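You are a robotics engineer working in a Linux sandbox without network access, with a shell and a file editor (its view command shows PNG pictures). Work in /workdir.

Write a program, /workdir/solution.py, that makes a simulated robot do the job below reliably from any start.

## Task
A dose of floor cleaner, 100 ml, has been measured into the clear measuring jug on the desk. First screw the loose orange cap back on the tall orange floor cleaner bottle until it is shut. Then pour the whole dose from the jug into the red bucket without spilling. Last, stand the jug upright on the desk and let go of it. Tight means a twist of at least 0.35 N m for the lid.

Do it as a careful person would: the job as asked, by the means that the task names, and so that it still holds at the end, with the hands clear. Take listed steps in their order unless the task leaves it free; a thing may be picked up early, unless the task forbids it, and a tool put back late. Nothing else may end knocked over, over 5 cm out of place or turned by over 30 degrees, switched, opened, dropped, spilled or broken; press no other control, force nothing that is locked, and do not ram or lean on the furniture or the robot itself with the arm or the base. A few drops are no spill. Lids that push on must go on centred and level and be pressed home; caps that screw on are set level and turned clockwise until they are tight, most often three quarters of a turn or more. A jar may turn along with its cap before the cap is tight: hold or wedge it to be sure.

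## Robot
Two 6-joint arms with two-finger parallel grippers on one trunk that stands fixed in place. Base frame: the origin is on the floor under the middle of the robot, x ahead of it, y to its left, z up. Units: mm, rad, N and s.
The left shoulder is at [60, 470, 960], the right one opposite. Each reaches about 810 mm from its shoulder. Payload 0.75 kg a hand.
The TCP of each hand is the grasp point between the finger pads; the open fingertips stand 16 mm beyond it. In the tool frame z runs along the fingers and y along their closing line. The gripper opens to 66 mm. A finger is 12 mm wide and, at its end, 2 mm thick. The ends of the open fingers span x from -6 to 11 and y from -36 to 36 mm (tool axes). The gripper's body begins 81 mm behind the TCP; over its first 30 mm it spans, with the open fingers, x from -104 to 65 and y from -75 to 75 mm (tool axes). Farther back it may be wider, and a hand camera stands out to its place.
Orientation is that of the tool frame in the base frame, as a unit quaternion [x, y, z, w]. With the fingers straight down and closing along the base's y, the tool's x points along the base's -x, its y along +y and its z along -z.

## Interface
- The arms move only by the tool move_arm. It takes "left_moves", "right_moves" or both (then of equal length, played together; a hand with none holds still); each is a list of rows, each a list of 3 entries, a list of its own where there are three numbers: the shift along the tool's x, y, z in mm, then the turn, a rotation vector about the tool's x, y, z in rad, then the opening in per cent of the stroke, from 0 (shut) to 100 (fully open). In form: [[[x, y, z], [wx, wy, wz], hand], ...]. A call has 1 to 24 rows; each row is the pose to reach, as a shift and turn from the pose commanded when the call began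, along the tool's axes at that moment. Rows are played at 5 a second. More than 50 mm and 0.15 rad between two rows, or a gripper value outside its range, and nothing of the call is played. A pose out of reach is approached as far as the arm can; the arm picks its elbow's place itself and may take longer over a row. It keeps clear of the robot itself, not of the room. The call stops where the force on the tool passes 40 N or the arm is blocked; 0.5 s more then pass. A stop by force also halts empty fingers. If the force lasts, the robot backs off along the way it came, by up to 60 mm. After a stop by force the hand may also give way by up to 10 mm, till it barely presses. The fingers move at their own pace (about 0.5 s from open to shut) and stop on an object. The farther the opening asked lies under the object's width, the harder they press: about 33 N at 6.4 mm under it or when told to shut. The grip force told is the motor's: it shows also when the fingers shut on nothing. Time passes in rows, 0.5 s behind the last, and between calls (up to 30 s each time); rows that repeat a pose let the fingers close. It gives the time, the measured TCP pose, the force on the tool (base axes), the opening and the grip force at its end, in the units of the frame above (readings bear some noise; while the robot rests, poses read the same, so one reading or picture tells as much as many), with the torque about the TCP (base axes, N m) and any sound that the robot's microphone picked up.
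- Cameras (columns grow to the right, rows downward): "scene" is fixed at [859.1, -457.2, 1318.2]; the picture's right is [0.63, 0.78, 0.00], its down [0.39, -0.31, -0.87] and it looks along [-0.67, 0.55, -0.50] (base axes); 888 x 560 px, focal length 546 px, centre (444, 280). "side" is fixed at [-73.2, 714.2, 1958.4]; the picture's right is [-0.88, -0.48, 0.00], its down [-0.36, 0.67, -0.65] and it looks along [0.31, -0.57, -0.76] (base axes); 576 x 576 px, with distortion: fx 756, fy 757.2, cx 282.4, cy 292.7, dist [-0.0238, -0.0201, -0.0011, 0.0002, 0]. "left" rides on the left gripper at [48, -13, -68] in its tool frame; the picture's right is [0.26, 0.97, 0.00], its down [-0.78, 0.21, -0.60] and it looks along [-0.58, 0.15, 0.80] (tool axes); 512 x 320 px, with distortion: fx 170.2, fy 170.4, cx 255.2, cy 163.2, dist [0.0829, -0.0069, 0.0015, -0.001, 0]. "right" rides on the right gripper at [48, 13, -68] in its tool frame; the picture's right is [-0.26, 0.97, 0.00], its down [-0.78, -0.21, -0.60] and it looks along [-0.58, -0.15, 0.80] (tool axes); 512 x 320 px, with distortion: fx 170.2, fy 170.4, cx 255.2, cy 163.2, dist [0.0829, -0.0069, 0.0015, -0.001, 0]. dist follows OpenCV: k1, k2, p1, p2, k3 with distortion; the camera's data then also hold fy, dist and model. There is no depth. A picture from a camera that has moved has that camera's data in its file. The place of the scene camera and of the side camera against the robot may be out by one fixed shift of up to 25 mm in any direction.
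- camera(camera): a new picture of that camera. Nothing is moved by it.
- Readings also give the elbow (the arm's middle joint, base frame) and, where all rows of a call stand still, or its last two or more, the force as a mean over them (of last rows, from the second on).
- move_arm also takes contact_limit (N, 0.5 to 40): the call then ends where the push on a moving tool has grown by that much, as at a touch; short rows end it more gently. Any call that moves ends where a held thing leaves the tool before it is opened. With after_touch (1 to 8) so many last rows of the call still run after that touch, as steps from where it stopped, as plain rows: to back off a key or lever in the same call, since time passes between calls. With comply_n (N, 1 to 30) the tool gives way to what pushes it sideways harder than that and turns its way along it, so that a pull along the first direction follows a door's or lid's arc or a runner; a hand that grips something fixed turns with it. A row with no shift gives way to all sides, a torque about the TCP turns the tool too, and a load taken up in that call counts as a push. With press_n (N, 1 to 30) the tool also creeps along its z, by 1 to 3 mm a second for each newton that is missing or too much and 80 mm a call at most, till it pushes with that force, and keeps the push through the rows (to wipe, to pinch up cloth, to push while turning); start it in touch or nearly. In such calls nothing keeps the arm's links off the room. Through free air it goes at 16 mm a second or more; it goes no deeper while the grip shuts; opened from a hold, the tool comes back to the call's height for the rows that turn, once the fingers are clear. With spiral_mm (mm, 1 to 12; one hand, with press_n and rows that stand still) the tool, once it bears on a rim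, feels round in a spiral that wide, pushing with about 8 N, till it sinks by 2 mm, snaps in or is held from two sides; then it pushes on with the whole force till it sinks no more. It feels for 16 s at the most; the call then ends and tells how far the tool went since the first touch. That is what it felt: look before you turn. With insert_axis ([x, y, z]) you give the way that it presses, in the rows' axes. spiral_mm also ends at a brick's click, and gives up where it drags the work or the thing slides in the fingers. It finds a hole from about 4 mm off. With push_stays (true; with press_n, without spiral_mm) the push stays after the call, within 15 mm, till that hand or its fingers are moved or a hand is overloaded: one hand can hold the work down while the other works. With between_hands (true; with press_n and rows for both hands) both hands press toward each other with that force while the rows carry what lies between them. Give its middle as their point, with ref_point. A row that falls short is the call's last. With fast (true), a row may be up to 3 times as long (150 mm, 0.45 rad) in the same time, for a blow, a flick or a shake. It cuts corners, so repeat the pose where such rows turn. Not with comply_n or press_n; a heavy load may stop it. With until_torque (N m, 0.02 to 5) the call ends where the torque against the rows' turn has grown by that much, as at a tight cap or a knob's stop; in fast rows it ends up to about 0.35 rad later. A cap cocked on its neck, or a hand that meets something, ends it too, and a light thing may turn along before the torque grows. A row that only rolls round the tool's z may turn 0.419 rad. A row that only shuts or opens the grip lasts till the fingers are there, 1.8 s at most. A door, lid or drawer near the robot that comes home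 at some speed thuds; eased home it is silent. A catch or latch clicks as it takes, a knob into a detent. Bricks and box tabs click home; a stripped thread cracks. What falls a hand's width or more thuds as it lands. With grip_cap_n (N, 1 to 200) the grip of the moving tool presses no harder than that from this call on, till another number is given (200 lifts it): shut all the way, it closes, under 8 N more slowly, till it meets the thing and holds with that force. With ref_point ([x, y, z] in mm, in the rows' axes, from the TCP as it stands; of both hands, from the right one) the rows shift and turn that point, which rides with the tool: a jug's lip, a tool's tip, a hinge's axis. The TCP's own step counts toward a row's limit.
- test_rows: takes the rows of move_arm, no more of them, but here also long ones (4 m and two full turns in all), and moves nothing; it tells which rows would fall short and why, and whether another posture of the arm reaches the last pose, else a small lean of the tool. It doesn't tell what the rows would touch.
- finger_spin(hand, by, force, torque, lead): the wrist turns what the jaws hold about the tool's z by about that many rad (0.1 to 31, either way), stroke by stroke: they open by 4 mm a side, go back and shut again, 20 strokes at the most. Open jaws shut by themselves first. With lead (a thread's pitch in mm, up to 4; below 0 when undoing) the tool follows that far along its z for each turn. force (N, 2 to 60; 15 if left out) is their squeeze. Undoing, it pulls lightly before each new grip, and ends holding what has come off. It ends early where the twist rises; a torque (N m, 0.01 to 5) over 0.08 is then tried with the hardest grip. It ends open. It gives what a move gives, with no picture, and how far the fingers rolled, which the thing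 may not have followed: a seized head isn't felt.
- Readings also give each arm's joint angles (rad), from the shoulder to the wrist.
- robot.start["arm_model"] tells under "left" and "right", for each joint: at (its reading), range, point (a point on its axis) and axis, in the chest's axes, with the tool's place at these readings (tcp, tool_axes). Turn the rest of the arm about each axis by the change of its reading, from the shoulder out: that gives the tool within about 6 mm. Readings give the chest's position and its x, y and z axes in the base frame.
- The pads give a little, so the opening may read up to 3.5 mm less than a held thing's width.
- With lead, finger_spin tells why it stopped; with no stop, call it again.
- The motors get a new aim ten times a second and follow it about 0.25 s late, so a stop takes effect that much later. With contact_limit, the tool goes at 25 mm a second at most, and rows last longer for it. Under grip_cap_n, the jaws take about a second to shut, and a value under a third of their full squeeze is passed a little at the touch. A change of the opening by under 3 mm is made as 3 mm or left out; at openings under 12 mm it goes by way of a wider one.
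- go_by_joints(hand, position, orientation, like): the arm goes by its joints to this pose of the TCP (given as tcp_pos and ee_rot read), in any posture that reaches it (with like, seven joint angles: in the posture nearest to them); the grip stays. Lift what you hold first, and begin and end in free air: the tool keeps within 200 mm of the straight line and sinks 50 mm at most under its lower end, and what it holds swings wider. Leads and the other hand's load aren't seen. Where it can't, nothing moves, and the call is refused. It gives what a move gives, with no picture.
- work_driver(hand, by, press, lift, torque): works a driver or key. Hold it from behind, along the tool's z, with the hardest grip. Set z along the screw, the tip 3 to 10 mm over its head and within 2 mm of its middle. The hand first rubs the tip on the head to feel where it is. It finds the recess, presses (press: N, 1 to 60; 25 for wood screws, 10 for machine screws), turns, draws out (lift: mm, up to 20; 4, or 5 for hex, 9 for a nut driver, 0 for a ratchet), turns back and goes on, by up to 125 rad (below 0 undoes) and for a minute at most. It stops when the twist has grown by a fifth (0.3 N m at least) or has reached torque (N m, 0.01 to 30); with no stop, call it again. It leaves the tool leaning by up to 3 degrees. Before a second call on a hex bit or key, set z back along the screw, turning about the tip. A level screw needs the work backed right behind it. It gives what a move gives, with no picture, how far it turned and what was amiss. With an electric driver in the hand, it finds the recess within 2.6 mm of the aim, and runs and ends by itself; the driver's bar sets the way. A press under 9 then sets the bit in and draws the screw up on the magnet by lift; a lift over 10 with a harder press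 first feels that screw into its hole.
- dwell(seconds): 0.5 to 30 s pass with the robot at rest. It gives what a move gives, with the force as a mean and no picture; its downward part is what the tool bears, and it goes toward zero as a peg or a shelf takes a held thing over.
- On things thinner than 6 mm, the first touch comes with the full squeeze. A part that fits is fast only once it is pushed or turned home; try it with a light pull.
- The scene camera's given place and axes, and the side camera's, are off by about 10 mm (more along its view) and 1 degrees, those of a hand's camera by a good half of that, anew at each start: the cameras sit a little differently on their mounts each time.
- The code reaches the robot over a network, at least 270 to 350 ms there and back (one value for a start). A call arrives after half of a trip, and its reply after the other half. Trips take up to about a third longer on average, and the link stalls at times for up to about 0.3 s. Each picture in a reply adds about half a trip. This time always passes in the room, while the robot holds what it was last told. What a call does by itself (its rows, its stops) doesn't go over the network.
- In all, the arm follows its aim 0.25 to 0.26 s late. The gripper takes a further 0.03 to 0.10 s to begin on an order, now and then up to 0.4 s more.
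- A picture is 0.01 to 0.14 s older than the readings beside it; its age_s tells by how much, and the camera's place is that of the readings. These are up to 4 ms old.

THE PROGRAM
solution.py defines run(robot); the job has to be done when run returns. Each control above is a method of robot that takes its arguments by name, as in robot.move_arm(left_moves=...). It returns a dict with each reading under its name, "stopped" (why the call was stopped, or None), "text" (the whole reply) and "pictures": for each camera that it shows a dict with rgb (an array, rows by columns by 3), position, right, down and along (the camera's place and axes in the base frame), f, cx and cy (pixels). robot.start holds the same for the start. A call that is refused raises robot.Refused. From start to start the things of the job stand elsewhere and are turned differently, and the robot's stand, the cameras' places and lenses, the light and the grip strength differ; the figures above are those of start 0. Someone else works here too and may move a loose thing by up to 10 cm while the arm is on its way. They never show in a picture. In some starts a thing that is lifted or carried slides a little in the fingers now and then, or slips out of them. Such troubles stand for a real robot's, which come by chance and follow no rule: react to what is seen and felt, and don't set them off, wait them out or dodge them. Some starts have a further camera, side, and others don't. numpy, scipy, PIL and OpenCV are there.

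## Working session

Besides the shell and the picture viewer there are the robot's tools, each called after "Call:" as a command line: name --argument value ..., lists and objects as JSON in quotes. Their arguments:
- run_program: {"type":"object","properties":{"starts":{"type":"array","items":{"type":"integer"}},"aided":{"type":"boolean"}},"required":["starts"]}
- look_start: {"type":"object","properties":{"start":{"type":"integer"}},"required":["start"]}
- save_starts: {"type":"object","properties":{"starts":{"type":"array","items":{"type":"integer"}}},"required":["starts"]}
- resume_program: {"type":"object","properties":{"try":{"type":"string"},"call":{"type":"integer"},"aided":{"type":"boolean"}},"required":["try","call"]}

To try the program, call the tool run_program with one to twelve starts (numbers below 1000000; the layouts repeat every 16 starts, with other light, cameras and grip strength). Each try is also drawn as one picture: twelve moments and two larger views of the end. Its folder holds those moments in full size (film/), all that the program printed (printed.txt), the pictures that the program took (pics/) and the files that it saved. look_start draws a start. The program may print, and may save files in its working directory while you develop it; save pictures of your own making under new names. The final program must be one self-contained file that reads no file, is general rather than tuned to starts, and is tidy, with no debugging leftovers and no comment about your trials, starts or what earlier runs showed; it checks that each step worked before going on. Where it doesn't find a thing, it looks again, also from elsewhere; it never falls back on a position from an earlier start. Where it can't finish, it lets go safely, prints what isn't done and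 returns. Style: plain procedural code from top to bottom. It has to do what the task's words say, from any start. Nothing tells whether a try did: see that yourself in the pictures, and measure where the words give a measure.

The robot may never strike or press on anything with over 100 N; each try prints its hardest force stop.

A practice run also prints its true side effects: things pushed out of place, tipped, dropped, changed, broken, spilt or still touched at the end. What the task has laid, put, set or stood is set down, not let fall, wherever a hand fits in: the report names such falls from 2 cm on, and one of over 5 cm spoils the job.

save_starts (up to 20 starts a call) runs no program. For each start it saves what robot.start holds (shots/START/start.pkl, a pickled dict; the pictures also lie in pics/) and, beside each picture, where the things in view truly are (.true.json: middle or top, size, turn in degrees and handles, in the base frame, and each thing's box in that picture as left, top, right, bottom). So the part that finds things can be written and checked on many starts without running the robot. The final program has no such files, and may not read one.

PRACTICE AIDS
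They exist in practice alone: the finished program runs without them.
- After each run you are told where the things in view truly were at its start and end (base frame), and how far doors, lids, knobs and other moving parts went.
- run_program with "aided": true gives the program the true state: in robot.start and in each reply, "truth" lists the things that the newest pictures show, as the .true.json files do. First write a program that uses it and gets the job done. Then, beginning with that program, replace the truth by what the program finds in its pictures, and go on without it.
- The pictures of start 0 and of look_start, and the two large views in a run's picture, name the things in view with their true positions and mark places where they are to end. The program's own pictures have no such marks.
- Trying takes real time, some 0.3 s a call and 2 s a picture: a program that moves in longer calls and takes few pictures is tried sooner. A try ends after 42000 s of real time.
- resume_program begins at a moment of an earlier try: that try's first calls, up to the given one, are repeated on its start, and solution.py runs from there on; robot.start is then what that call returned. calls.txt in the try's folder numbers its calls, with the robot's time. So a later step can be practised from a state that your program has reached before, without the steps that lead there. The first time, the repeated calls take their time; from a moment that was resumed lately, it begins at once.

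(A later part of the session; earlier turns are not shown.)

Call:
run_program --starts '[6000,6001,6002,6003,6004,6005,6006,6007,6008,6009,6010,6011]'

```text
start 6000: the program ran to its end; ended at 488 s after 266 calls; force stops 0; side effects: none; picture: runs/049_start6000/film.png
truly, at the start (base frame, mm): cleaner bottle middle [425.0, -145.0, 854.0], turned -51.0 degrees; measuring jug middle [345.0, -10.0, 802.0], turned 180.0 degrees; bucket middle [421.0, 210.0, 862.0], turned 99.0 degrees; office desk top [400.0, 30.0, 730.0], turned -90.0 degrees; bucket handle middle [544.0, 228.0, 968.0], turned to 93.0 degrees (shut 93.0, open -93.0); printer scan key middle [607.0, -112.0, 922.0], slid to -0.0 (shut 0.0, open 2.0); printer copy key middle [607.0, -76.0, 922.0], slid to -0.0 (shut 0.0, open 2.0); printer power key middle [607.0, -40.0, 922.0], slid to -0.0 (shut 0.0, open 2.0)
truly, at the end (base frame, mm): cleaner bottle middle [425.0, -140.0, 854.0], turned -24.0 degrees; measuring jug middle [354.0, -9.0, 802.0], turned 172.0 degrees; bucket middle [421.0, 210.0, 862.0], turned 99.0 degrees; office desk top [400.0, 30.0, 730.0], turned -90.0 degrees; lid middle [425.0, -140.0, 970.0], turned -60.0 degrees; bucket handle middle [544.0, 228.0, 968.0], turned to 93.0 degrees (shut 93.0, open -93.0)
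truly, parts that move: bucket handle turns from 93 (shut) to -93 (open) degrees: 93 at the start, 93 to 93 on the way, 93 at the end; printer scan key slides from 0 (shut) to 2 (open) mm: -0 at the start, -0 to -0 on the way, -0 at the end; printer copy key slides from 0 (shut) to 2 (open) mm: -0 at the start, -0 to -0 on the way, -0 at the end; printer power key slides from 0 (shut) to 2 (open) mm: -0 at the start, -0 to -0 on the way, -0 at the end; ink hatch turns from 0 (shut) to 95 (open) degrees: -0 at the start, -0 to -0 on the way, -0 at the end; printer output flap turns from 0 (shut) to 90 (open) degrees: 0 at the start, 0 to 0 on the way, 0 at the end; keyboard z key slides from 0 (shut) to 2 (open) mm: -0 at the start, -0 to -0 on the way, -0 at the end; keyboard a key slides from 0 (shut) to 2 (open) mm: -0 at the start, -0 to -0 on the way, -0 at the end
 bottle#22 w33.0; f12; cap#66 w38.5; f11; f10; hook True #109
 2.39 2.28! 0.05! jug#199 w3.4; -5/0.051 -7/0.056 -6/0.071 -2/0.040 0/-0.008 12/-0.028 f12;The cap is tight, the dose is in the bucket and the jug stands on the desk.

start 6001: the program ran to its end; ended at 440 s after 225 calls; force stops 0; side effects: none; picture: runs/049_start6001/film.png
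truly, at the start (base frame, mm): cleaner bottle middle [357.0, -79.0, 854.0], turned 162.0 degrees; measuring jug middle [345.0, 40.0, 802.0], turned 180.0 degrees; bucket middle [414.0, 252.0, 862.0], turned -179.0 degrees; office desk top [400.0, 80.0, 730.0], turned -90.0 degrees; bucket handle middle [411.0, 376.0, 968.0], turned to 93.0 degrees (shut 93.0, open -93.0); keyboard print key middle [431.0, -474.0, 746.0], slid to -0.0 (shut 0.0, open 2.0); keyboard mail key middle [428.0, -526.0, 746.0], slid to -0.0 (shut 0.0, open 2.0); keyboard save key middle [435.0, -422.0, 746.0], slid to -0.0 (shut 0.0, open 2.0); keyboard m key middle [457.0, -477.0, 746.0], slid to -0.0 (shut 0.0, open 2.0); keyboard n key middle [458.0, -458.0, 746.0], slid to -0.0 (shut 0.0, open 2.0); keyboard back key middle [455.0, -506.0, 746.0], slid to -0.0 (shut 0.0, open 2.0); keyboard b key middle [460.0, -439.0, 746.0], slid to -0.0 (shut 0.0, open 2.0); keyboard enter key middle [453.0, -534.0, 746.0], slid to -0.0 (shut 0.0, open 2.0); keyboard v key middle [461.0, -420.0, 746.0], slid to -0.0 (shut 0.0, open 2.0); keyboard space key middle [438.0, -370.0, 746.0], slid to -0.0 (shut 0.0, open 2.0); keyboard c key middle [462.0, -401.0, 746.0], slid to -0.0 (shut 0.0, open 2.0)
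truly, at the end (base frame, mm): cleaner bottle middle [360.0, -80.0, 854.0], turned 156.0 degrees; measuring jug middle [351.0, 40.0, 802.0], turned 175.0 degrees; bucket middle [414.0, 252.0, 862.0], turned -179.0 degrees; office desk top [400.0, 80.0, 730.0], turned -90.0 degrees; bucket handle middle [411.0, 376.0, 968.0], turned to 93.0 degrees (shut 93.0, open -93.0); lid middle [360.0, -80.0, 970.0], turned -44.0 degrees
truly, parts that move: bucket handle turns from 93 (shut) to -93 (open) degrees: 93 at the start, 93 to 93 on the way, 93 at the end; keyboard print key slides from 0 (shut) to 2 (open) mm: -0 at the start, -0 to -0 on the way, -0 at the end; keyboard mail key slides from 0 (shut) to 2 (open) mm: -0 at the start, -0 to -0 on the way, -0 at the end; keyboard save key slides from 0 (shut) to 2 (open) mm: -0 at the start, -0 to -0 on the way, -0 at the end; keyboard m key slides from 0 (shut) to 2 (open) mm: -0 at the start, -0 to -0 on the way, -0 at the end; keyboard n key slides from 0 (shut) to 2 (open) mm: -0 at the start, -0 to -0 on the way, -0 at the end; keyboard back key slides from 0 (shut) to 2 (open) mm: -0 at the start, -0 to -0 on the way, -0 at the end; keyboard b key slides from 0 (shut) to 2 (open) mm: -0 at the start, -0 to -0 on the way, -0 at the end
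 cap#24 w38.1; f9; f12; hook True #66
 2.39 2.36 0.23! jug#164 w4.8; -10/-0.046 -7/-0.040 6/-0.009 4/0.022 3/0.004 4/-0.115 f14;The cap is tight, the dose is in the bucket and the jug stands on the desk.

start 6002: the program ran to its end; ended at 484 s after 261 calls; force stops 1, the hardest at 40 N; side effects: none; picture: runs/049_start6002/film.png
truly, at the start (base frame, mm): cleaner bottle middle [465.0, -48.0, 854.0], turned 180.0 degrees; measuring jug middle [429.0, 66.0, 802.0], turned 4.0 degrees; bucket middle [450.0, 290.0, 862.0], turned -90.0 degrees; office desk top [450.0, 130.0, 730.0], turned -90.0 degrees; bucket handle middle [326.0, 290.0, 968.0], turned to 93.0 degrees (shut 93.0, open -93.0); keyboard mail key middle [478.0, -476.0, 746.0], slid to -0.0 (shut 0.0, open 2.0)
truly, at the end (base frame, mm): cleaner bottle middle [464.0, -87.0, 854.0], turned 168.0 degrees; measuring jug middle [435.0, 67.0, 802.0], turned -6.0 degrees; bucket middle [450.0, 290.0, 862.0], turned -90.0 degrees; office desk top [450.0, 130.0, 730.0], turned -90.0 degrees; bucket handle middle [326.0, 290.0, 968.0], turned to 93.0 degrees (shut 93.0, open -93.0)
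truly, parts that move: bucket handle turns from 93 (shut) to -93 (open) degrees: 93 at the start, 93 to 93 on the way, 93 at the end; keyboard mail key slides from 0 (shut) to 2 (open) mm: -0 at the start, -0 to -0 on the way, -0 at the end; printer scan key slides from 0 (shut) to 2 (open) mm: -0 at the start, -0 to -0 on the way, -0 at the end; printer copy key slides from 0 (shut) to 2 (open) mm: -0 at the start, -0 to -0 on the way, -0 at the end; keyboard space key slides from 0 (shut) to 2 (open) mm: -0 at the start, -0 to -0 on the way, -0 at the end; keyboard z key slides from 0 (shut) to 2 (open) mm: -0 at the start, -0 to -0 on the way, -0 at the end; printer power key slides from 0 (shut) to 2 (open) mm: -0 at the start, -0 to -0 on the way, -0 at the end; keyboard x key slides from 0 (shut) to 2 (open) mm: -0 at the start, -0 to -0 on the way, -0 at the end
 bottle#25 w33.6; f12; cap#71 w37.8; f11; f8; hook True #120
 2.39 2.36 0.17! !178 the force on the tool ; jug#208 w3.4; -5/0.042 -6/0.051 6/0.081 6/0.057 10/0.001 22/-0.035 f21;The cap is tight, the dose is in the bucket and the jug stands on the desk.

start 6003: the program ran to its end; ended at 417 s after 209 calls; force stops 0; side effects: none; picture: runs/049_start6003/film.png
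truly, at the start (base frame, mm): cleaner bottle middle [430.0, -118.0, 854.0], turned 137.0 degrees; measuring jug middle [386.0, 38.0, 802.0], turned -176.0 degrees; bucket middle [412.0, 258.0, 862.0], turned -88.0 degrees; office desk top [400.0, 80.0, 730.0], turned -90.0 degrees; bucket handle middle [288.0, 254.0, 968.0], turned to 93.0 degrees (shut 93.0, open -93.0); keyboard print key middle [431.0, -474.0, 746.0], slid to -0.0 (shut 0.0, open 2.0); keyboard mail key middle [428.0, -526.0, 746.0], slid to -0.0 (shut 0.0, open 2.0); keyboard save key middle [435.0, -422.0, 746.0], slid to -0.0 (shut 0.0, open 2.0); keyboard m key middle [457.0, -477.0, 746.0], slid to -0.0 (shut 0.0, open 2.0); keyboard n key middle [458.0, -458.0, 746.0], slid to -0.0 (shut 0.0, open 2.0); keyboard back key middle [455.0, -506.0, 746.0], slid to -0.0 (shut 0.0, open 2.0); keyboard b key middle [460.0, -439.0, 746.0], slid to -0.0 (shut 0.0, open 2.0); keyboard enter key middle [453.0, -534.0, 746.0], slid to -0.0 (shut 0.0, open 2.0); keyboard v key middle [461.0, -420.0, 746.0], slid to -0.0 (shut 0.0, open 2.0); keyboard space key middle [438.0, -370.0, 746.0], slid to -0.0 (shut 0.0, open 2.0); keyboard c key middle [462.0, -401.0, 746.0], slid to -0.0 (shut 0.0, open 2.0)
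truly, at the end (base frame, mm): cleaner bottle middle [428.0, -121.0, 854.0], turned 139.0 degrees; measuring jug middle [410.0, 33.0, 802.0], turned 168.0 degrees; bucket middle [412.0, 258.0, 862.0], turned -88.0 degrees; office desk top [400.0, 80.0, 730.0], turned -90.0 degrees; bucket handle middle [288.0, 254.0, 968.0], turned to 93.0 degrees (shut 93.0, open -93.0); lid middle [428.0, -121.0, 970.0], turned -45.0 degrees
truly, parts that move: bucket handle turns from 93 (shut) to -93 (open) degrees: 93 at the start, 93 to 93 on the way, 93 at the end; keyboard print key slides from 0 (shut) to 2 (open) mm: -0 at the start, -0 to -0 on the way, -0 at the end; keyboard mail key slides from 0 (shut) to 2 (open) mm: -0 at the start, -0 to -0 on the way, -0 at the end; keyboard save key slides from 0 (shut) to 2 (open) mm: -0 at the start, -0 to -0 on the way, -0 at the end; keyboard m key slides from 0 (shut) to 2 (open) mm: -0 at the start, -0 to -0 on the way, -0 at the end; keyboard n key slides from 0 (shut) to 2 (open) mm: -0 at the start, -0 to -0 on the way, -0 at the end; keyboard back key slides from 0 (shut) to 2 (open) mm: -0 at the start, -0 to -0 on the way, -0 at the end; keyboard b key slides from 0 (shut) to 2 (open) mm: -0 at the start, -0 to -0 on the way, -0 at the end
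 cap#19 w37.8; f13; f11; hook True #63
 2.39 2.21! 0.05! jug#155 w5.0; 4/0.001 -1/-0.004 -5/-0.029 -3/-0.006 4/-0.059 -3/-0.078 f30;The cap is tight, the dose is in the bucket and the jug stands on the desk.

start 6004: the program ran to its end; ended at 477 s after 258 calls; force stops 0; side effects: none; picture: runs/049_start6004/film.png
truly, at the start (base frame, mm): cleaner bottle middle [487.0, -86.0, 854.0], turned -52.0 degrees; measuring jug middle [395.0, 90.0, 802.0], turned 180.0 degrees; bucket middle [450.0, 290.0, 862.0], turned -90.0 degrees; office desk top [450.0, 130.0, 730.0], turned -90.0 degrees; bucket handle middle [326.0, 290.0, 968.0], turned to 93.0 degrees (shut 93.0, open -93.0); keyboard mail key middle [478.0, -476.0, 746.0], slid to -0.0 (shut 0.0, open 2.0)
truly, at the end (base frame, mm): cleaner bottle middle [473.0, -112.0, 854.0], turned -44.0 degrees; measuring jug middle [407.0, 87.0, 802.0], turned 171.0 degrees; bucket middle [450.0, 290.0, 862.0], turned -90.0 degrees; office desk top [450.0, 130.0, 730.0], turned -90.0 degrees; bucket handle middle [326.0, 290.0, 968.0], turned to 93.0 degrees (shut 93.0, open -93.0); lid middle [473.0, -112.0, 970.0], turned 58.0 degrees
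truly, parts that move: bucket handle turns from 93 (shut) to -93 (open) degrees: 93 at the start, 93 to 93 on the way, 93 at the end; keyboard mail key slides from 0 (shut) to 2 (open) mm: -0 at the start, -0 to -0 on the way, -0 at the end; printer scan key slides from 0 (shut) to 2 (open) mm: -0 at the start, -0 to -0 on the way, -0 at the end; printer copy key slides from 0 (shut) to 2 (open) mm: -0 at the start, -0 to -0 on the way, -0 at the end; keyboard space key slides from 0 (shut) to 2 (open) mm: -0 at the start, -0 to -0 on the way, -0 at the end; keyboard z key slides from 0 (shut) to 2 (open) mm: -0 at the start, -0 to -0 on the way, -0 at the end; printer power key slides from 0 (shut) to 2 (open) mm: -0 at the start, -0 to -0 on the way, -0 at the end; ink hatch turns from 0 (shut) to 95 (open) degrees: -0 at the start, -0 to -0 on the way, -0 at the end
 bottle#19 w33.3; f12; cap#57 w38.1; f9; f10; hook True #102
 2.39 2.21! 0.06! jug#194 w3.0; -1/-0.006 2/0.006 0/0.015 4/-0.005 6/-0.048 21/-0.084 f12;The cap is tight, the dose is in the bucket and the jug stands on the desk.

start 6005: the program ran to its end; ended at 434 s after 227 calls; force stops 0; side effects: none; picture: runs/049_start6005/film.png
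truly, at the start (base frame, mm): cleaner bottle middle [423.0, -118.0, 854.0], turned -34.0 degrees; measuring jug middle [471.0, 32.0, 802.0], turned -7.0 degrees; bucket middle [398.0, 248.0, 862.0], turned -179.0 degrees; office desk top [400.0, 80.0, 730.0], turned -90.0 degrees; bucket handle middle [396.0, 372.0, 968.0], turned to 93.0 degrees (shut 93.0, open -93.0); keyboard print key middle [431.0, -474.0, 746.0], slid to -0.0 (shut 0.0, open 2.0); keyboard mail key middle [428.0, -526.0, 746.0], slid to -0.0 (shut 0.0, open 2.0); keyboard save key middle [435.0, -422.0, 746.0], slid to -0.0 (shut 0.0, open 2.0); keyboard m key middle [457.0, -477.0, 746.0], slid to -0.0 (shut 0.0, open 2.0); keyboard n key middle [458.0, -458.0, 746.0], slid to -0.0 (shut 0.0, open 2.0); keyboard back key middle [455.0, -506.0, 746.0], slid to -0.0 (shut 0.0, open 2.0); keyboard b key middle [460.0, -439.0, 746.0], slid to -0.0 (shut 0.0, open 2.0); keyboard enter key middle [453.0, -534.0, 746.0], slid to -0.0 (shut 0.0, open 2.0); keyboard v key middle [461.0, -420.0, 746.0], slid to -0.0 (shut 0.0, open 2.0); keyboard space key middle [438.0, -370.0, 746.0], slid to -0.0 (shut 0.0, open 2.0); keyboard c key middle [462.0, -401.0, 746.0], slid to -0.0 (shut 0.0, open 2.0)
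truly, at the end (base frame, mm): cleaner bottle middle [423.0, -117.0, 854.0], turned -51.0 degrees; measuring jug middle [480.0, 21.0, 802.0], turned -15.0 degrees; bucket middle [398.0, 248.0, 862.0], turned -179.0 degrees; office desk top [400.0, 80.0, 730.0], turned -90.0 degrees; bucket handle middle [396.0, 372.0, 968.0], turned to 93.0 degrees (shut 93.0, open -93.0); lid middle [423.0, -117.0, 970.0], turned -56.0 degrees
truly, parts that move: bucket handle turns from 93 (shut) to -93 (open) degrees: 93 at the start, 93 to 93 on the way, 93 at the end; keyboard print key slides from 0 (shut) to 2 (open) mm: -0 at the start, -0 to -0 on the way, -0 at the end; keyboard mail key slides from 0 (shut) to 2 (open) mm: -0 at the start, -0 to -0 on the way, -0 at the end; keyboard save key slides from 0 (shut) to 2 (open) mm: -0 at the start, -0 to -0 on the way, -0 at the end; keyboard m key slides from 0 (shut) to 2 (open) mm: -0 at the start, -0 to -0 on the way, -0 at the end; keyboard n key slides from 0 (shut) to 2 (open) mm: -0 at the start, -0 to -0 on the way, -0 at the end; keyboard back key slides from 0 (shut) to 2 (open) mm: -0 at the start, -0 to -0 on the way, -0 at the end; keyboard b key slides from 0 (shut) to 2 (open) mm: -0 at the start, -0 to -0 on the way, -0 at the end
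 cap#22 w37.9; f11; f10; hook True #68
 2.39 2.35 0.30! jug#163 w3.5; -4/0.029 -7/0.022 -8/0.024 6/0.042 6/-0.017 12/-0.060 f18;The cap is tight, the dose is in the bucket and the jug stands on the desk.

start 6006: the program ran to its end; ended at 715 s after 379 calls; force stops 0; side effects: none; picture: runs/049_start6006/film.png
truly, at the start (base frame, mm): cleaner bottle middle [424.0, -141.0, 854.0], turned -47.0 degrees; measuring jug middle [302.0, -101.0, 802.0], turned -180.0 degrees; bucket middle [372.0, 221.0, 862.0], turned 180.0 degrees; office desk top [350.0, 30.0, 730.0], turned -90.0 degrees; bucket handle middle [373.0, 345.0, 968.0], turned to 93.0 degrees (shut 93.0, open -93.0); printer scan key middle [557.0, -112.0, 922.0], slid to -0.0 (shut 0.0, open 2.0); printer copy key middle [557.0, -76.0, 922.0], slid to -0.0 (shut 0.0, open 2.0); printer power key middle [557.0, -40.0, 922.0], slid to -0.0 (shut 0.0, open 2.0)
truly, at the end (base frame, mm): cleaner bottle middle [403.0, -158.0, 854.0], turned -27.0 degrees; measuring jug middle [312.0, 8.0, 802.0], turned -165.0 degrees; bucket middle [372.0, 221.0, 862.0], turned 180.0 degrees; office desk top [350.0, 30.0, 730.0], turned -90.0 degrees; bucket handle middle [373.0, 345.0, 968.0], turned to 93.0 degrees (shut 93.0, open -93.0); lid middle [403.0, -158.0, 970.0], turned -128.0 degrees; keyboard save key middle [385.0, -472.0, 746.0], slid to -0.0 (shut 0.0, open 2.0)
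truly, parts that move: bucket handle turns from 93 (shut) to -93 (open) degrees: 93 at the start, 93 to 93 on the way, 93 at the end; printer scan key slides from 0 (shut) to 2 (open) mm: -0 at the start, -0 to -0 on the way, -0 at the end; printer copy key slides from 0 (shut) to 2 (open) mm: -0 at the start, -0 to -0 on the way, -0 at the end; printer power key slides from 0 (shut) to 2 (open) mm: -0 at the start, -0 to -0 on the way, -0 at the end; keyboard save key slides from 0 (shut) to 2 (open) mm: -0 at the start, -0 to -0 on the way, -0 at the end; keyboard space key slides from 0 (shut) to 2 (open) mm: -0 at the start, -0 to -0 on the way, -0 at the end; ink hatch turns from 0 (shut) to 95 (open) degrees: -0 at the start, -0 to -0 on the way, -0 at the end; printer output flap turns from 0 (shut) to 90 (open) degrees: 0 at the start, 0 to 0 on the way, 0 at the end
 jug#31 w4.0; f13; bottle#94 w33.0; f13; cap#142 w37.8; f12; f10; hook True #189
 2.39 2.32! 0.24! jug#285 w4.8; 3/0.021 5/0.017 !290 the held thing left th;Trouble in pouring the dose: the jug slipped out of the fingers.
 jug#317 w4.8; -1/0.008 -2/0.013 0/0.025 -5/0.109 0/0.060 5/-0.054 f19;The cap is tight, the dose is in the bucket and the jug stands on the desk.

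start 6007: the program ran to its end; ended at 474 s after 244 calls; force stops 3, the hardest at 40 N; side effects: none; picture: runs/049_start6007/film.png
truly, at the start (base frame, mm): cleaner bottle middle [442.0, -78.0, 854.0], turned -29.0 degrees; measuring jug middle [379.0, 69.0, 802.0], turned 9.0 degrees; bucket middle [400.0, 290.0, 862.0], turned -90.0 degrees; office desk top [400.0, 130.0, 730.0], turned -90.0 degrees; bucket handle middle [276.0, 290.0, 968.0], turned to 93.0 degrees (shut 93.0, open -93.0); keyboard mail key middle [428.0, -476.0, 746.0], slid to -0.0 (shut 0.0, open 2.0); keyboard print key middle [431.0, -424.0, 746.0], slid to -0.0 (shut 0.0, open 2.0); keyboard enter key middle [453.0, -484.0, 746.0], slid to -0.0 (shut 0.0, open 2.0); keyboard back key middle [455.0, -456.0, 746.0], slid to -0.0 (shut 0.0, open 2.0); printer power key middle [607.0, 60.0, 922.0], slid to -0.0 (shut 0.0, open 2.0); keyboard m key middle [457.0, -427.0, 746.0], slid to -0.0 (shut 0.0, open 2.0); keyboard save key middle [435.0, -372.0, 746.0], slid to -0.0 (shut 0.0, open 2.0); keyboard n key middle [458.0, -408.0, 746.0], slid to -0.0 (shut 0.0, open 2.0); keyboard l key middle [474.0, -462.0, 746.0], slid to -0.0 (shut 0.0, open 2.0); keyboard k key middle [475.0, -443.0, 746.0], slid to -0.0 (shut 0.0, open 2.0); keyboard b key middle [460.0, -389.0, 746.0], slid to -0.0 (shut 0.0, open 2.0)
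truly, at the end (base frame, mm): cleaner bottle middle [436.0, -81.0, 854.0], turned -24.0 degrees; measuring jug middle [366.0, 69.0, 802.0], turned 17.0 degrees; bucket middle [400.0, 290.0, 862.0], turned -90.0 degrees; office desk top [400.0, 130.0, 730.0], turned -90.0 degrees; bucket handle middle [276.0, 290.0, 968.0], turned to 93.0 degrees (shut 93.0, open -93.0)
truly, parts that move: bucket handle turns from 93 (shut) to -93 (open) degrees: 93 at the start, 93 to 93 on the way, 93 at the end; keyboard mail key slides from 0 (shut) to 2 (open) mm: -0 at the start, -0 to -0 on the way, -0 at the end; keyboard print key slides from 0 (shut) to 2 (open) mm: -0 at the start, -0 to -0 on the way, -0 at the end; keyboard enter key slides from 0 (shut) to 2 (open) mm: -0 at the start, -0 to -0 on the way, -0 at the end; keyboard back key slides from 0 (shut) to 2 (open) mm: -0 at the start, -0 to -0 on the way, -0 at the end; printer power key slides from 0 (shut) to 2 (open) mm: -0 at the start, -0 to -0 on the way, -0 at the end; keyboard m key slides from 0 (shut) to 2 (open) mm: -0 at the start, -0 to -0 on the way, -0 at the end; keyboard save key slides from 0 (shut) to 2 (open) mm: -0 at the start, -0 to -0 on the way, -0 at the end
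 cap#19 w38.1; f11; f9; hook True #72
 2.40 !127 the force on the tool ; 2.23 !132 the force on the tool ; 0.04 !136 the force on the tool ; 0.06! jug#174 w4.8; -1/-0.019 -2/-0.014 -12/-0.029 -5/0.044 -6/0.002 -13/-0.087 f10;The cap is tight, the dose is in the bucket and the jug stands on the desk.

start 6008: the program ran to its end; ended at 518 s after 279 calls; force stops 1, the hardest at 40 N; side effects: none; picture: runs/049_start6008/film.png
truly, at the start (base frame, mm): cleaner bottle middle [438.0, -85.0, 854.0], turned -111.0 degrees; measuring jug middle [345.0, 90.0, 802.0], turned 180.0 degrees; bucket middle [396.0, 310.0, 862.0], turned -97.0 degrees; office desk top [400.0, 130.0, 730.0], turned -90.0 degrees; bucket handle middle [273.0, 325.0, 968.0], turned to 93.0 degrees (shut 93.0, open -93.0); keyboard mail key middle [428.0, -476.0, 746.0], slid to -0.0 (shut 0.0, open 2.0); keyboard print key middle [431.0, -424.0, 746.0], slid to -0.0 (shut 0.0, open 2.0); keyboard enter key middle [453.0, -484.0, 746.0], slid to -0.0 (shut 0.0, open 2.0); keyboard back key middle [455.0, -456.0, 746.0], slid to -0.0 (shut 0.0, open 2.0); keyboard m key middle [457.0, -427.0, 746.0], slid to -0.0 (shut 0.0, open 2.0); keyboard save key middle [435.0, -372.0, 746.0], slid to -0.0 (shut 0.0, open 2.0); keyboard n key middle [458.0, -408.0, 746.0], slid to -0.0 (shut 0.0, open 2.0); keyboard l key middle [474.0, -462.0, 746.0], slid to -0.0 (shut 0.0, open 2.0); keyboard k key middle [475.0, -443.0, 746.0], slid to -0.0 (shut 0.0, open 2.0); keyboard b key middle [460.0, -389.0, 746.0], slid to -0.0 (shut 0.0, open 2.0)
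truly, at the end (base frame, mm): cleaner bottle middle [442.0, -86.0, 854.0], turned 165.0 degrees; measuring jug middle [347.0, 92.0, 802.0], turned 169.0 degrees; bucket middle [396.0, 310.0, 862.0], turned -97.0 degrees; office desk top [400.0, 130.0, 730.0], turned -90.0 degrees; bucket handle middle [273.0, 325.0, 968.0], turned to 93.0 degrees (shut 93.0, open -93.0)
truly, parts that move: bucket handle turns from 93 (shut) to -93 (open) degrees: 93 at the start, 93 to 93 on the way, 93 at the end; keyboard mail key slides from 0 (shut) to 2 (open) mm: -0 at the start, -0 to -0 on the way, -0 at the end; keyboard print key slides from 0 (shut) to 2 (open) mm: -0 at the start, -0 to -0 on the way, -0 at the end; keyboard enter key slides from 0 (shut) to 2 (open) mm: -0 at the start, -0 to -0 on the way, -0 at the end; keyboard back key slides from 0 (shut) to 2 (open) mm: -0 at the start, -0 to -0 on the way, -0 at the end; keyboard m key slides from 0 (shut) to 2 (open) mm: -0 at the start, -0 to -0 on the way, -0 at the end; keyboard save key slides from 0 (shut) to 2 (open) mm: -0 at the start, -0 to -0 on the way, -0 at the end; keyboard n key slides from 0 (shut) to 2 (open) mm: -0 at the start, -0 to -0 on the way, -0 at the end
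 bottle#24 w33.1; f14; cap#70 w38.2; f11; f9; hook True #121
 !167 the force on the tool ; 1.65 2.39 0.56! 0.05! jug#219 w3.7; -2/-0.005 -1/0.002 -1/0.005 1/-0.000 4/-0.052 16/-0.087 f18;The cap is tight, the dose is in the bucket and the jug stands on the desk.

start 6009: the program ran to its end; ended at 523 s after 265 calls; force stops 0; side effects: none; picture: runs/049_start6009/film.png
truly, at the start (base frame, mm): cleaner bottle middle [351.0, -219.0, 854.0], turned 68.0 degrees; measuring jug middle [302.0, -31.0, 802.0], turned 173.0 degrees; bucket middle [350.0, 190.0, 862.0], turned -90.0 degrees; office desk top [350.0, 30.0, 730.0], turned -90.0 degrees; bucket handle middle [226.0, 190.0, 968.0], turned to 93.0 degrees (shut 93.0, open -93.0); printer scan key middle [557.0, -112.0, 922.0], slid to -0.0 (shut 0.0, open 2.0); printer copy key middle [557.0, -76.0, 922.0], slid to -0.0 (shut 0.0, open 2.0); printer power key middle [557.0, -40.0, 922.0], slid to -0.0 (shut 0.0, open 2.0)
truly, at the end (base frame, mm): cleaner bottle middle [357.0, -188.0, 854.0], turned 149.0 degrees; measuring jug middle [310.0, -32.0, 802.0], turned 165.0 degrees; bucket middle [350.0, 190.0, 862.0], turned -90.0 degrees; office desk top [350.0, 30.0, 730.0], turned -90.0 degrees; bucket handle middle [226.0, 190.0, 968.0], turned to 93.0 degrees (shut 93.0, open -93.0); lid middle [357.0, -188.0, 970.0], turned -107.0 degrees
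truly, parts that move: bucket handle turns from 93 (shut) to -93 (open) degrees: 93 at the start, 93 to 93 on the way, 93 at the end; printer scan key slides from 0 (shut) to 2 (open) mm: -0 at the start, -0 to -0 on the way, -0 at the end; printer copy key slides from 0 (shut) to 2 (open) mm: -0 at the start, -0 to -0 on the way, -0 at the end; printer power key slides from 0 (shut) to 2 (open) mm: -0 at the start, -0 to -0 on the way, -0 at the end; keyboard space key slides from 0 (shut) to 2 (open) mm: -0 at the start, -0 to -0 on the way, -0 at the end; ink hatch turns from 0 (shut) to 95 (open) degrees: -0 at the start, -0 to -0 on the way, -0 at the end; keyboard z key slides from 0 (shut) to 2 (open) mm: -0 at the start, -0 to -0 on the way, -0 at the end; keyboard a key slides from 0 (shut) to 2 (open) mm: -0 at the start, -0 to -0 on the way, -0 at the end
 bottle#21 w33.5; f12; cap#58 w37.7; f10; f10; hook True #106
 2.40 2.38 1.06! 0.06! jug#201 w3.2; -4/-0.008 -4/0.002 -3/0.039 0/0.015 1/-0.032 11/-0.077 f12;The cap is tight, the dose is in the bucket and the jug stands on the desk.

start 6010: the program ran to its end; ended at 498 s after 274 calls; force stops 0; side effects: none; picture: runs/049_start6010/film.png
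truly, at the start (base frame, mm): cleaner bottle middle [446.0, -123.0, 854.0], turned -101.0 degrees; measuring jug middle [345.0, 40.0, 802.0], turned 180.0 degrees; bucket middle [400.0, 240.0, 862.0], turned -90.0 degrees; office desk top [400.0, 80.0, 730.0], turned -90.0 degrees; bucket handle middle [276.0, 240.0, 968.0], turned to 93.0 degrees (shut 93.0, open -93.0); keyboard print key middle [431.0, -474.0, 746.0], slid to -0.0 (shut 0.0, open 2.0); keyboard mail key middle [428.0, -526.0, 746.0], slid to -0.0 (shut 0.0, open 2.0); keyboard save key middle [435.0, -422.0, 746.0], slid to -0.0 (shut 0.0, open 2.0); keyboard m key middle [457.0, -477.0, 746.0], slid to -0.0 (shut 0.0, open 2.0); keyboard n key middle [458.0, -458.0, 746.0], slid to -0.0 (shut 0.0, open 2.0); keyboard back key middle [455.0, -506.0, 746.0], slid to -0.0 (shut 0.0, open 2.0); keyboard b key middle [460.0, -439.0, 746.0], slid to -0.0 (shut 0.0, open 2.0); keyboard enter key middle [453.0, -534.0, 746.0], slid to -0.0 (shut 0.0, open 2.0); keyboard v key middle [461.0, -420.0, 746.0], slid to -0.0 (shut 0.0, open 2.0); keyboard space key middle [438.0, -370.0, 746.0], slid to -0.0 (shut 0.0, open 2.0); keyboard c key middle [462.0, -401.0, 746.0], slid to -0.0 (shut 0.0, open 2.0)
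truly, at the end (base frame, mm): cleaner bottle middle [446.0, -119.0, 854.0], turned -23.0 degrees; measuring jug middle [349.0, 39.0, 802.0], turned 174.0 degrees; bucket middle [400.0, 240.0, 862.0], turned -90.0 degrees; office desk top [400.0, 80.0, 730.0], turned -90.0 degrees; bucket handle middle [276.0, 240.0, 968.0], turned to 93.0 degrees (shut 93.0, open -93.0); lid middle [446.0, -119.0, 970.0], turned -36.0 degrees
truly, parts that move: bucket handle turns from 93 (shut) to -93 (open) degrees: 93 at the start, 93 to 93 on the way, 93 at the end; keyboard print key slides from 0 (shut) to 2 (open) mm: -0 at the start, -0 to -0 on the way, -0 at the end; keyboard mail key slides from 0 (shut) to 2 (open) mm: -0 at the start, -0 to -0 on the way, -0 at the end; keyboard save key slides from 0 (shut) to 2 (open) mm: -0 at the start, -0 to -0 on the way, -0 at the end; keyboard m key slides from 0 (shut) to 2 (open) mm: -0 at the start, -0 to -0 on the way, -0 at the end; keyboard n key slides from 0 (shut) to 2 (open) mm: -0 at the start, -0 to -0 on the way, -0 at the end; keyboard back key slides from 0 (shut) to 2 (open) mm: -0 at the start, -0 to -0 on the way, -0 at the end; keyboard b key slides from 0 (shut) to 2 (open) mm: -0 at the start, -0 to -0 on the way, -0 at the end
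 bottle#23 w32.9; f14; cap#66 w38.5; f15; f11; hook True #116
 2.39 2.32! 0.05! jug#215 w3.3; -3/0.021 1/0.031 10/0.051 7/0.025 9/-0.026 19/-0.054 f12;The cap is tight, the dose is in the bucket and the jug stands on the desk.

start 6011: the program ran to its end; ended at 598 s after 316 calls; force stops 6, the hardest at 40 N; side effects: none; picture: runs/049_start6011/film.png
truly, at the start (base frame, mm): cleaner bottle middle [459.0, -130.0, 854.0], turned 97.0 degrees; measuring jug middle [351.0, 1.0, 802.0], turned 1.0 degrees; bucket middle [400.0, 240.0, 862.0], turned -90.0 degrees; office desk top [400.0, 80.0, 730.0], turned -90.0 degrees; bucket handle middle [276.0, 240.0, 968.0], turned to 93.0 degrees (shut 93.0, open -93.0); keyboard print key middle [431.0, -474.0, 746.0], slid to -0.0 (shut 0.0, open 2.0); keyboard mail key middle [428.0, -526.0, 746.0], slid to -0.0 (shut 0.0, open 2.0); keyboard save key middle [435.0, -422.0, 746.0], slid to -0.0 (shut 0.0, open 2.0); keyboard m key middle [457.0, -477.0, 746.0], slid to -0.0 (shut 0.0, open 2.0); keyboard n key middle [458.0, -458.0, 746.0], slid to -0.0 (shut 0.0, open 2.0); keyboard back key middle [455.0, -506.0, 746.0], slid to -0.0 (shut 0.0, open 2.0); keyboard b key middle [460.0, -439.0, 746.0], slid to -0.0 (shut 0.0, open 2.0); keyboard enter key middle [453.0, -534.0, 746.0], slid to -0.0 (shut 0.0, open 2.0); keyboard v key middle [461.0, -420.0, 746.0], slid to -0.0 (shut 0.0, open 2.0); keyboard space key middle [438.0, -370.0, 746.0], slid to -0.0 (shut 0.0, open 2.0); keyboard c key middle [462.0, -401.0, 746.0], slid to -0.0 (shut 0.0, open 2.0)
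truly, at the end (base frame, mm): cleaner bottle middle [451.0, -129.0, 854.0], turned 170.0 degrees; measuring jug middle [360.0, 1.0, 802.0], turned -9.0 degrees; bucket middle [400.0, 240.0, 862.0], turned -90.0 degrees; office desk top [400.0, 80.0, 730.0], turned -90.0 degrees; bucket handle middle [276.0, 240.0, 968.0], turned to 93.0 degrees (shut 93.0, open -93.0); lid middle [451.0, -129.0, 970.0], turned 58.0 degrees
truly, parts that move: bucket handle turns from 93 (shut) to -93 (open) degrees: 93 at the start, 93 to 93 on the way, 93 at the end; keyboard print key slides from 0 (shut) to 2 (open) mm: -0 at the start, -0 to -0 on the way, -0 at the end; keyboard mail key slides from 0 (shut) to 2 (open) mm: -0 at the start, -0 to -0 on the way, -0 at the end; keyboard save key slides from 0 (shut) to 2 (open) mm: -0 at the start, -0 to -0 on the way, -0 at the end; keyboard m key slides from 0 (shut) to 2 (open) mm: -0 at the start, -0 to -0 on the way, -0 at the end; keyboard n key slides from 0 (shut) to 2 (open) mm: -0 at the start, -0 to -0 on the way, -0 at the end; keyboard back key slides from 0 (shut) to 2 (open) mm: -0 at the start, -0 to -0 on the way, -0 at the end; keyboard b key slides from 0 (shut) to 2 (open) mm: -0 at the start, -0 to -0 on the way, -0 at the end
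 bottle#19 w33.3; f22; cap#61 w38.7; f16; f10; hook True #101
 2.39 2.36 0.16! jug#198 w3.6; -5/0.190 -6/0.180 36/0.160Trouble in pouring the dose: the jug has slid in the fingers.
 !224 the force on the tool ; f53; jug#255 w3.0; -6/0.049 -3/0.075 !260 the force on the tool ; !261 the force on the tool ; !262 the force on the tool ; !263 the force on the tool ; 3/0.092 !267 the force on the tool ; 9/0.097 14/0.023 22/-0.049 f28;The cap is tight, the dose is in the bucket and the jug stands on the desk.
```

```bash
cd /workdir && cat dev/build.sh && wc -l src/*.py && ls runs | tail -5
```

```text
#!/bin/sh
cd /workdir && cat $(for f in src/*.py; do echo $f; done) "$@" > solution.py && python3 -m py_compile solution.py && rm -rf __pycache__
   83 src/a_math.py
   96 src/b_pic.py
  244 src/c_find.py
  107 src/d_kin.py
  332 src/e_plan.py
  162 src/f_move.py
  190 src/g_look.py
  341 src/h_job.py
 1555 total
049_start6007
049_start6008
049_start6009
049_start6010
049_start6011
```

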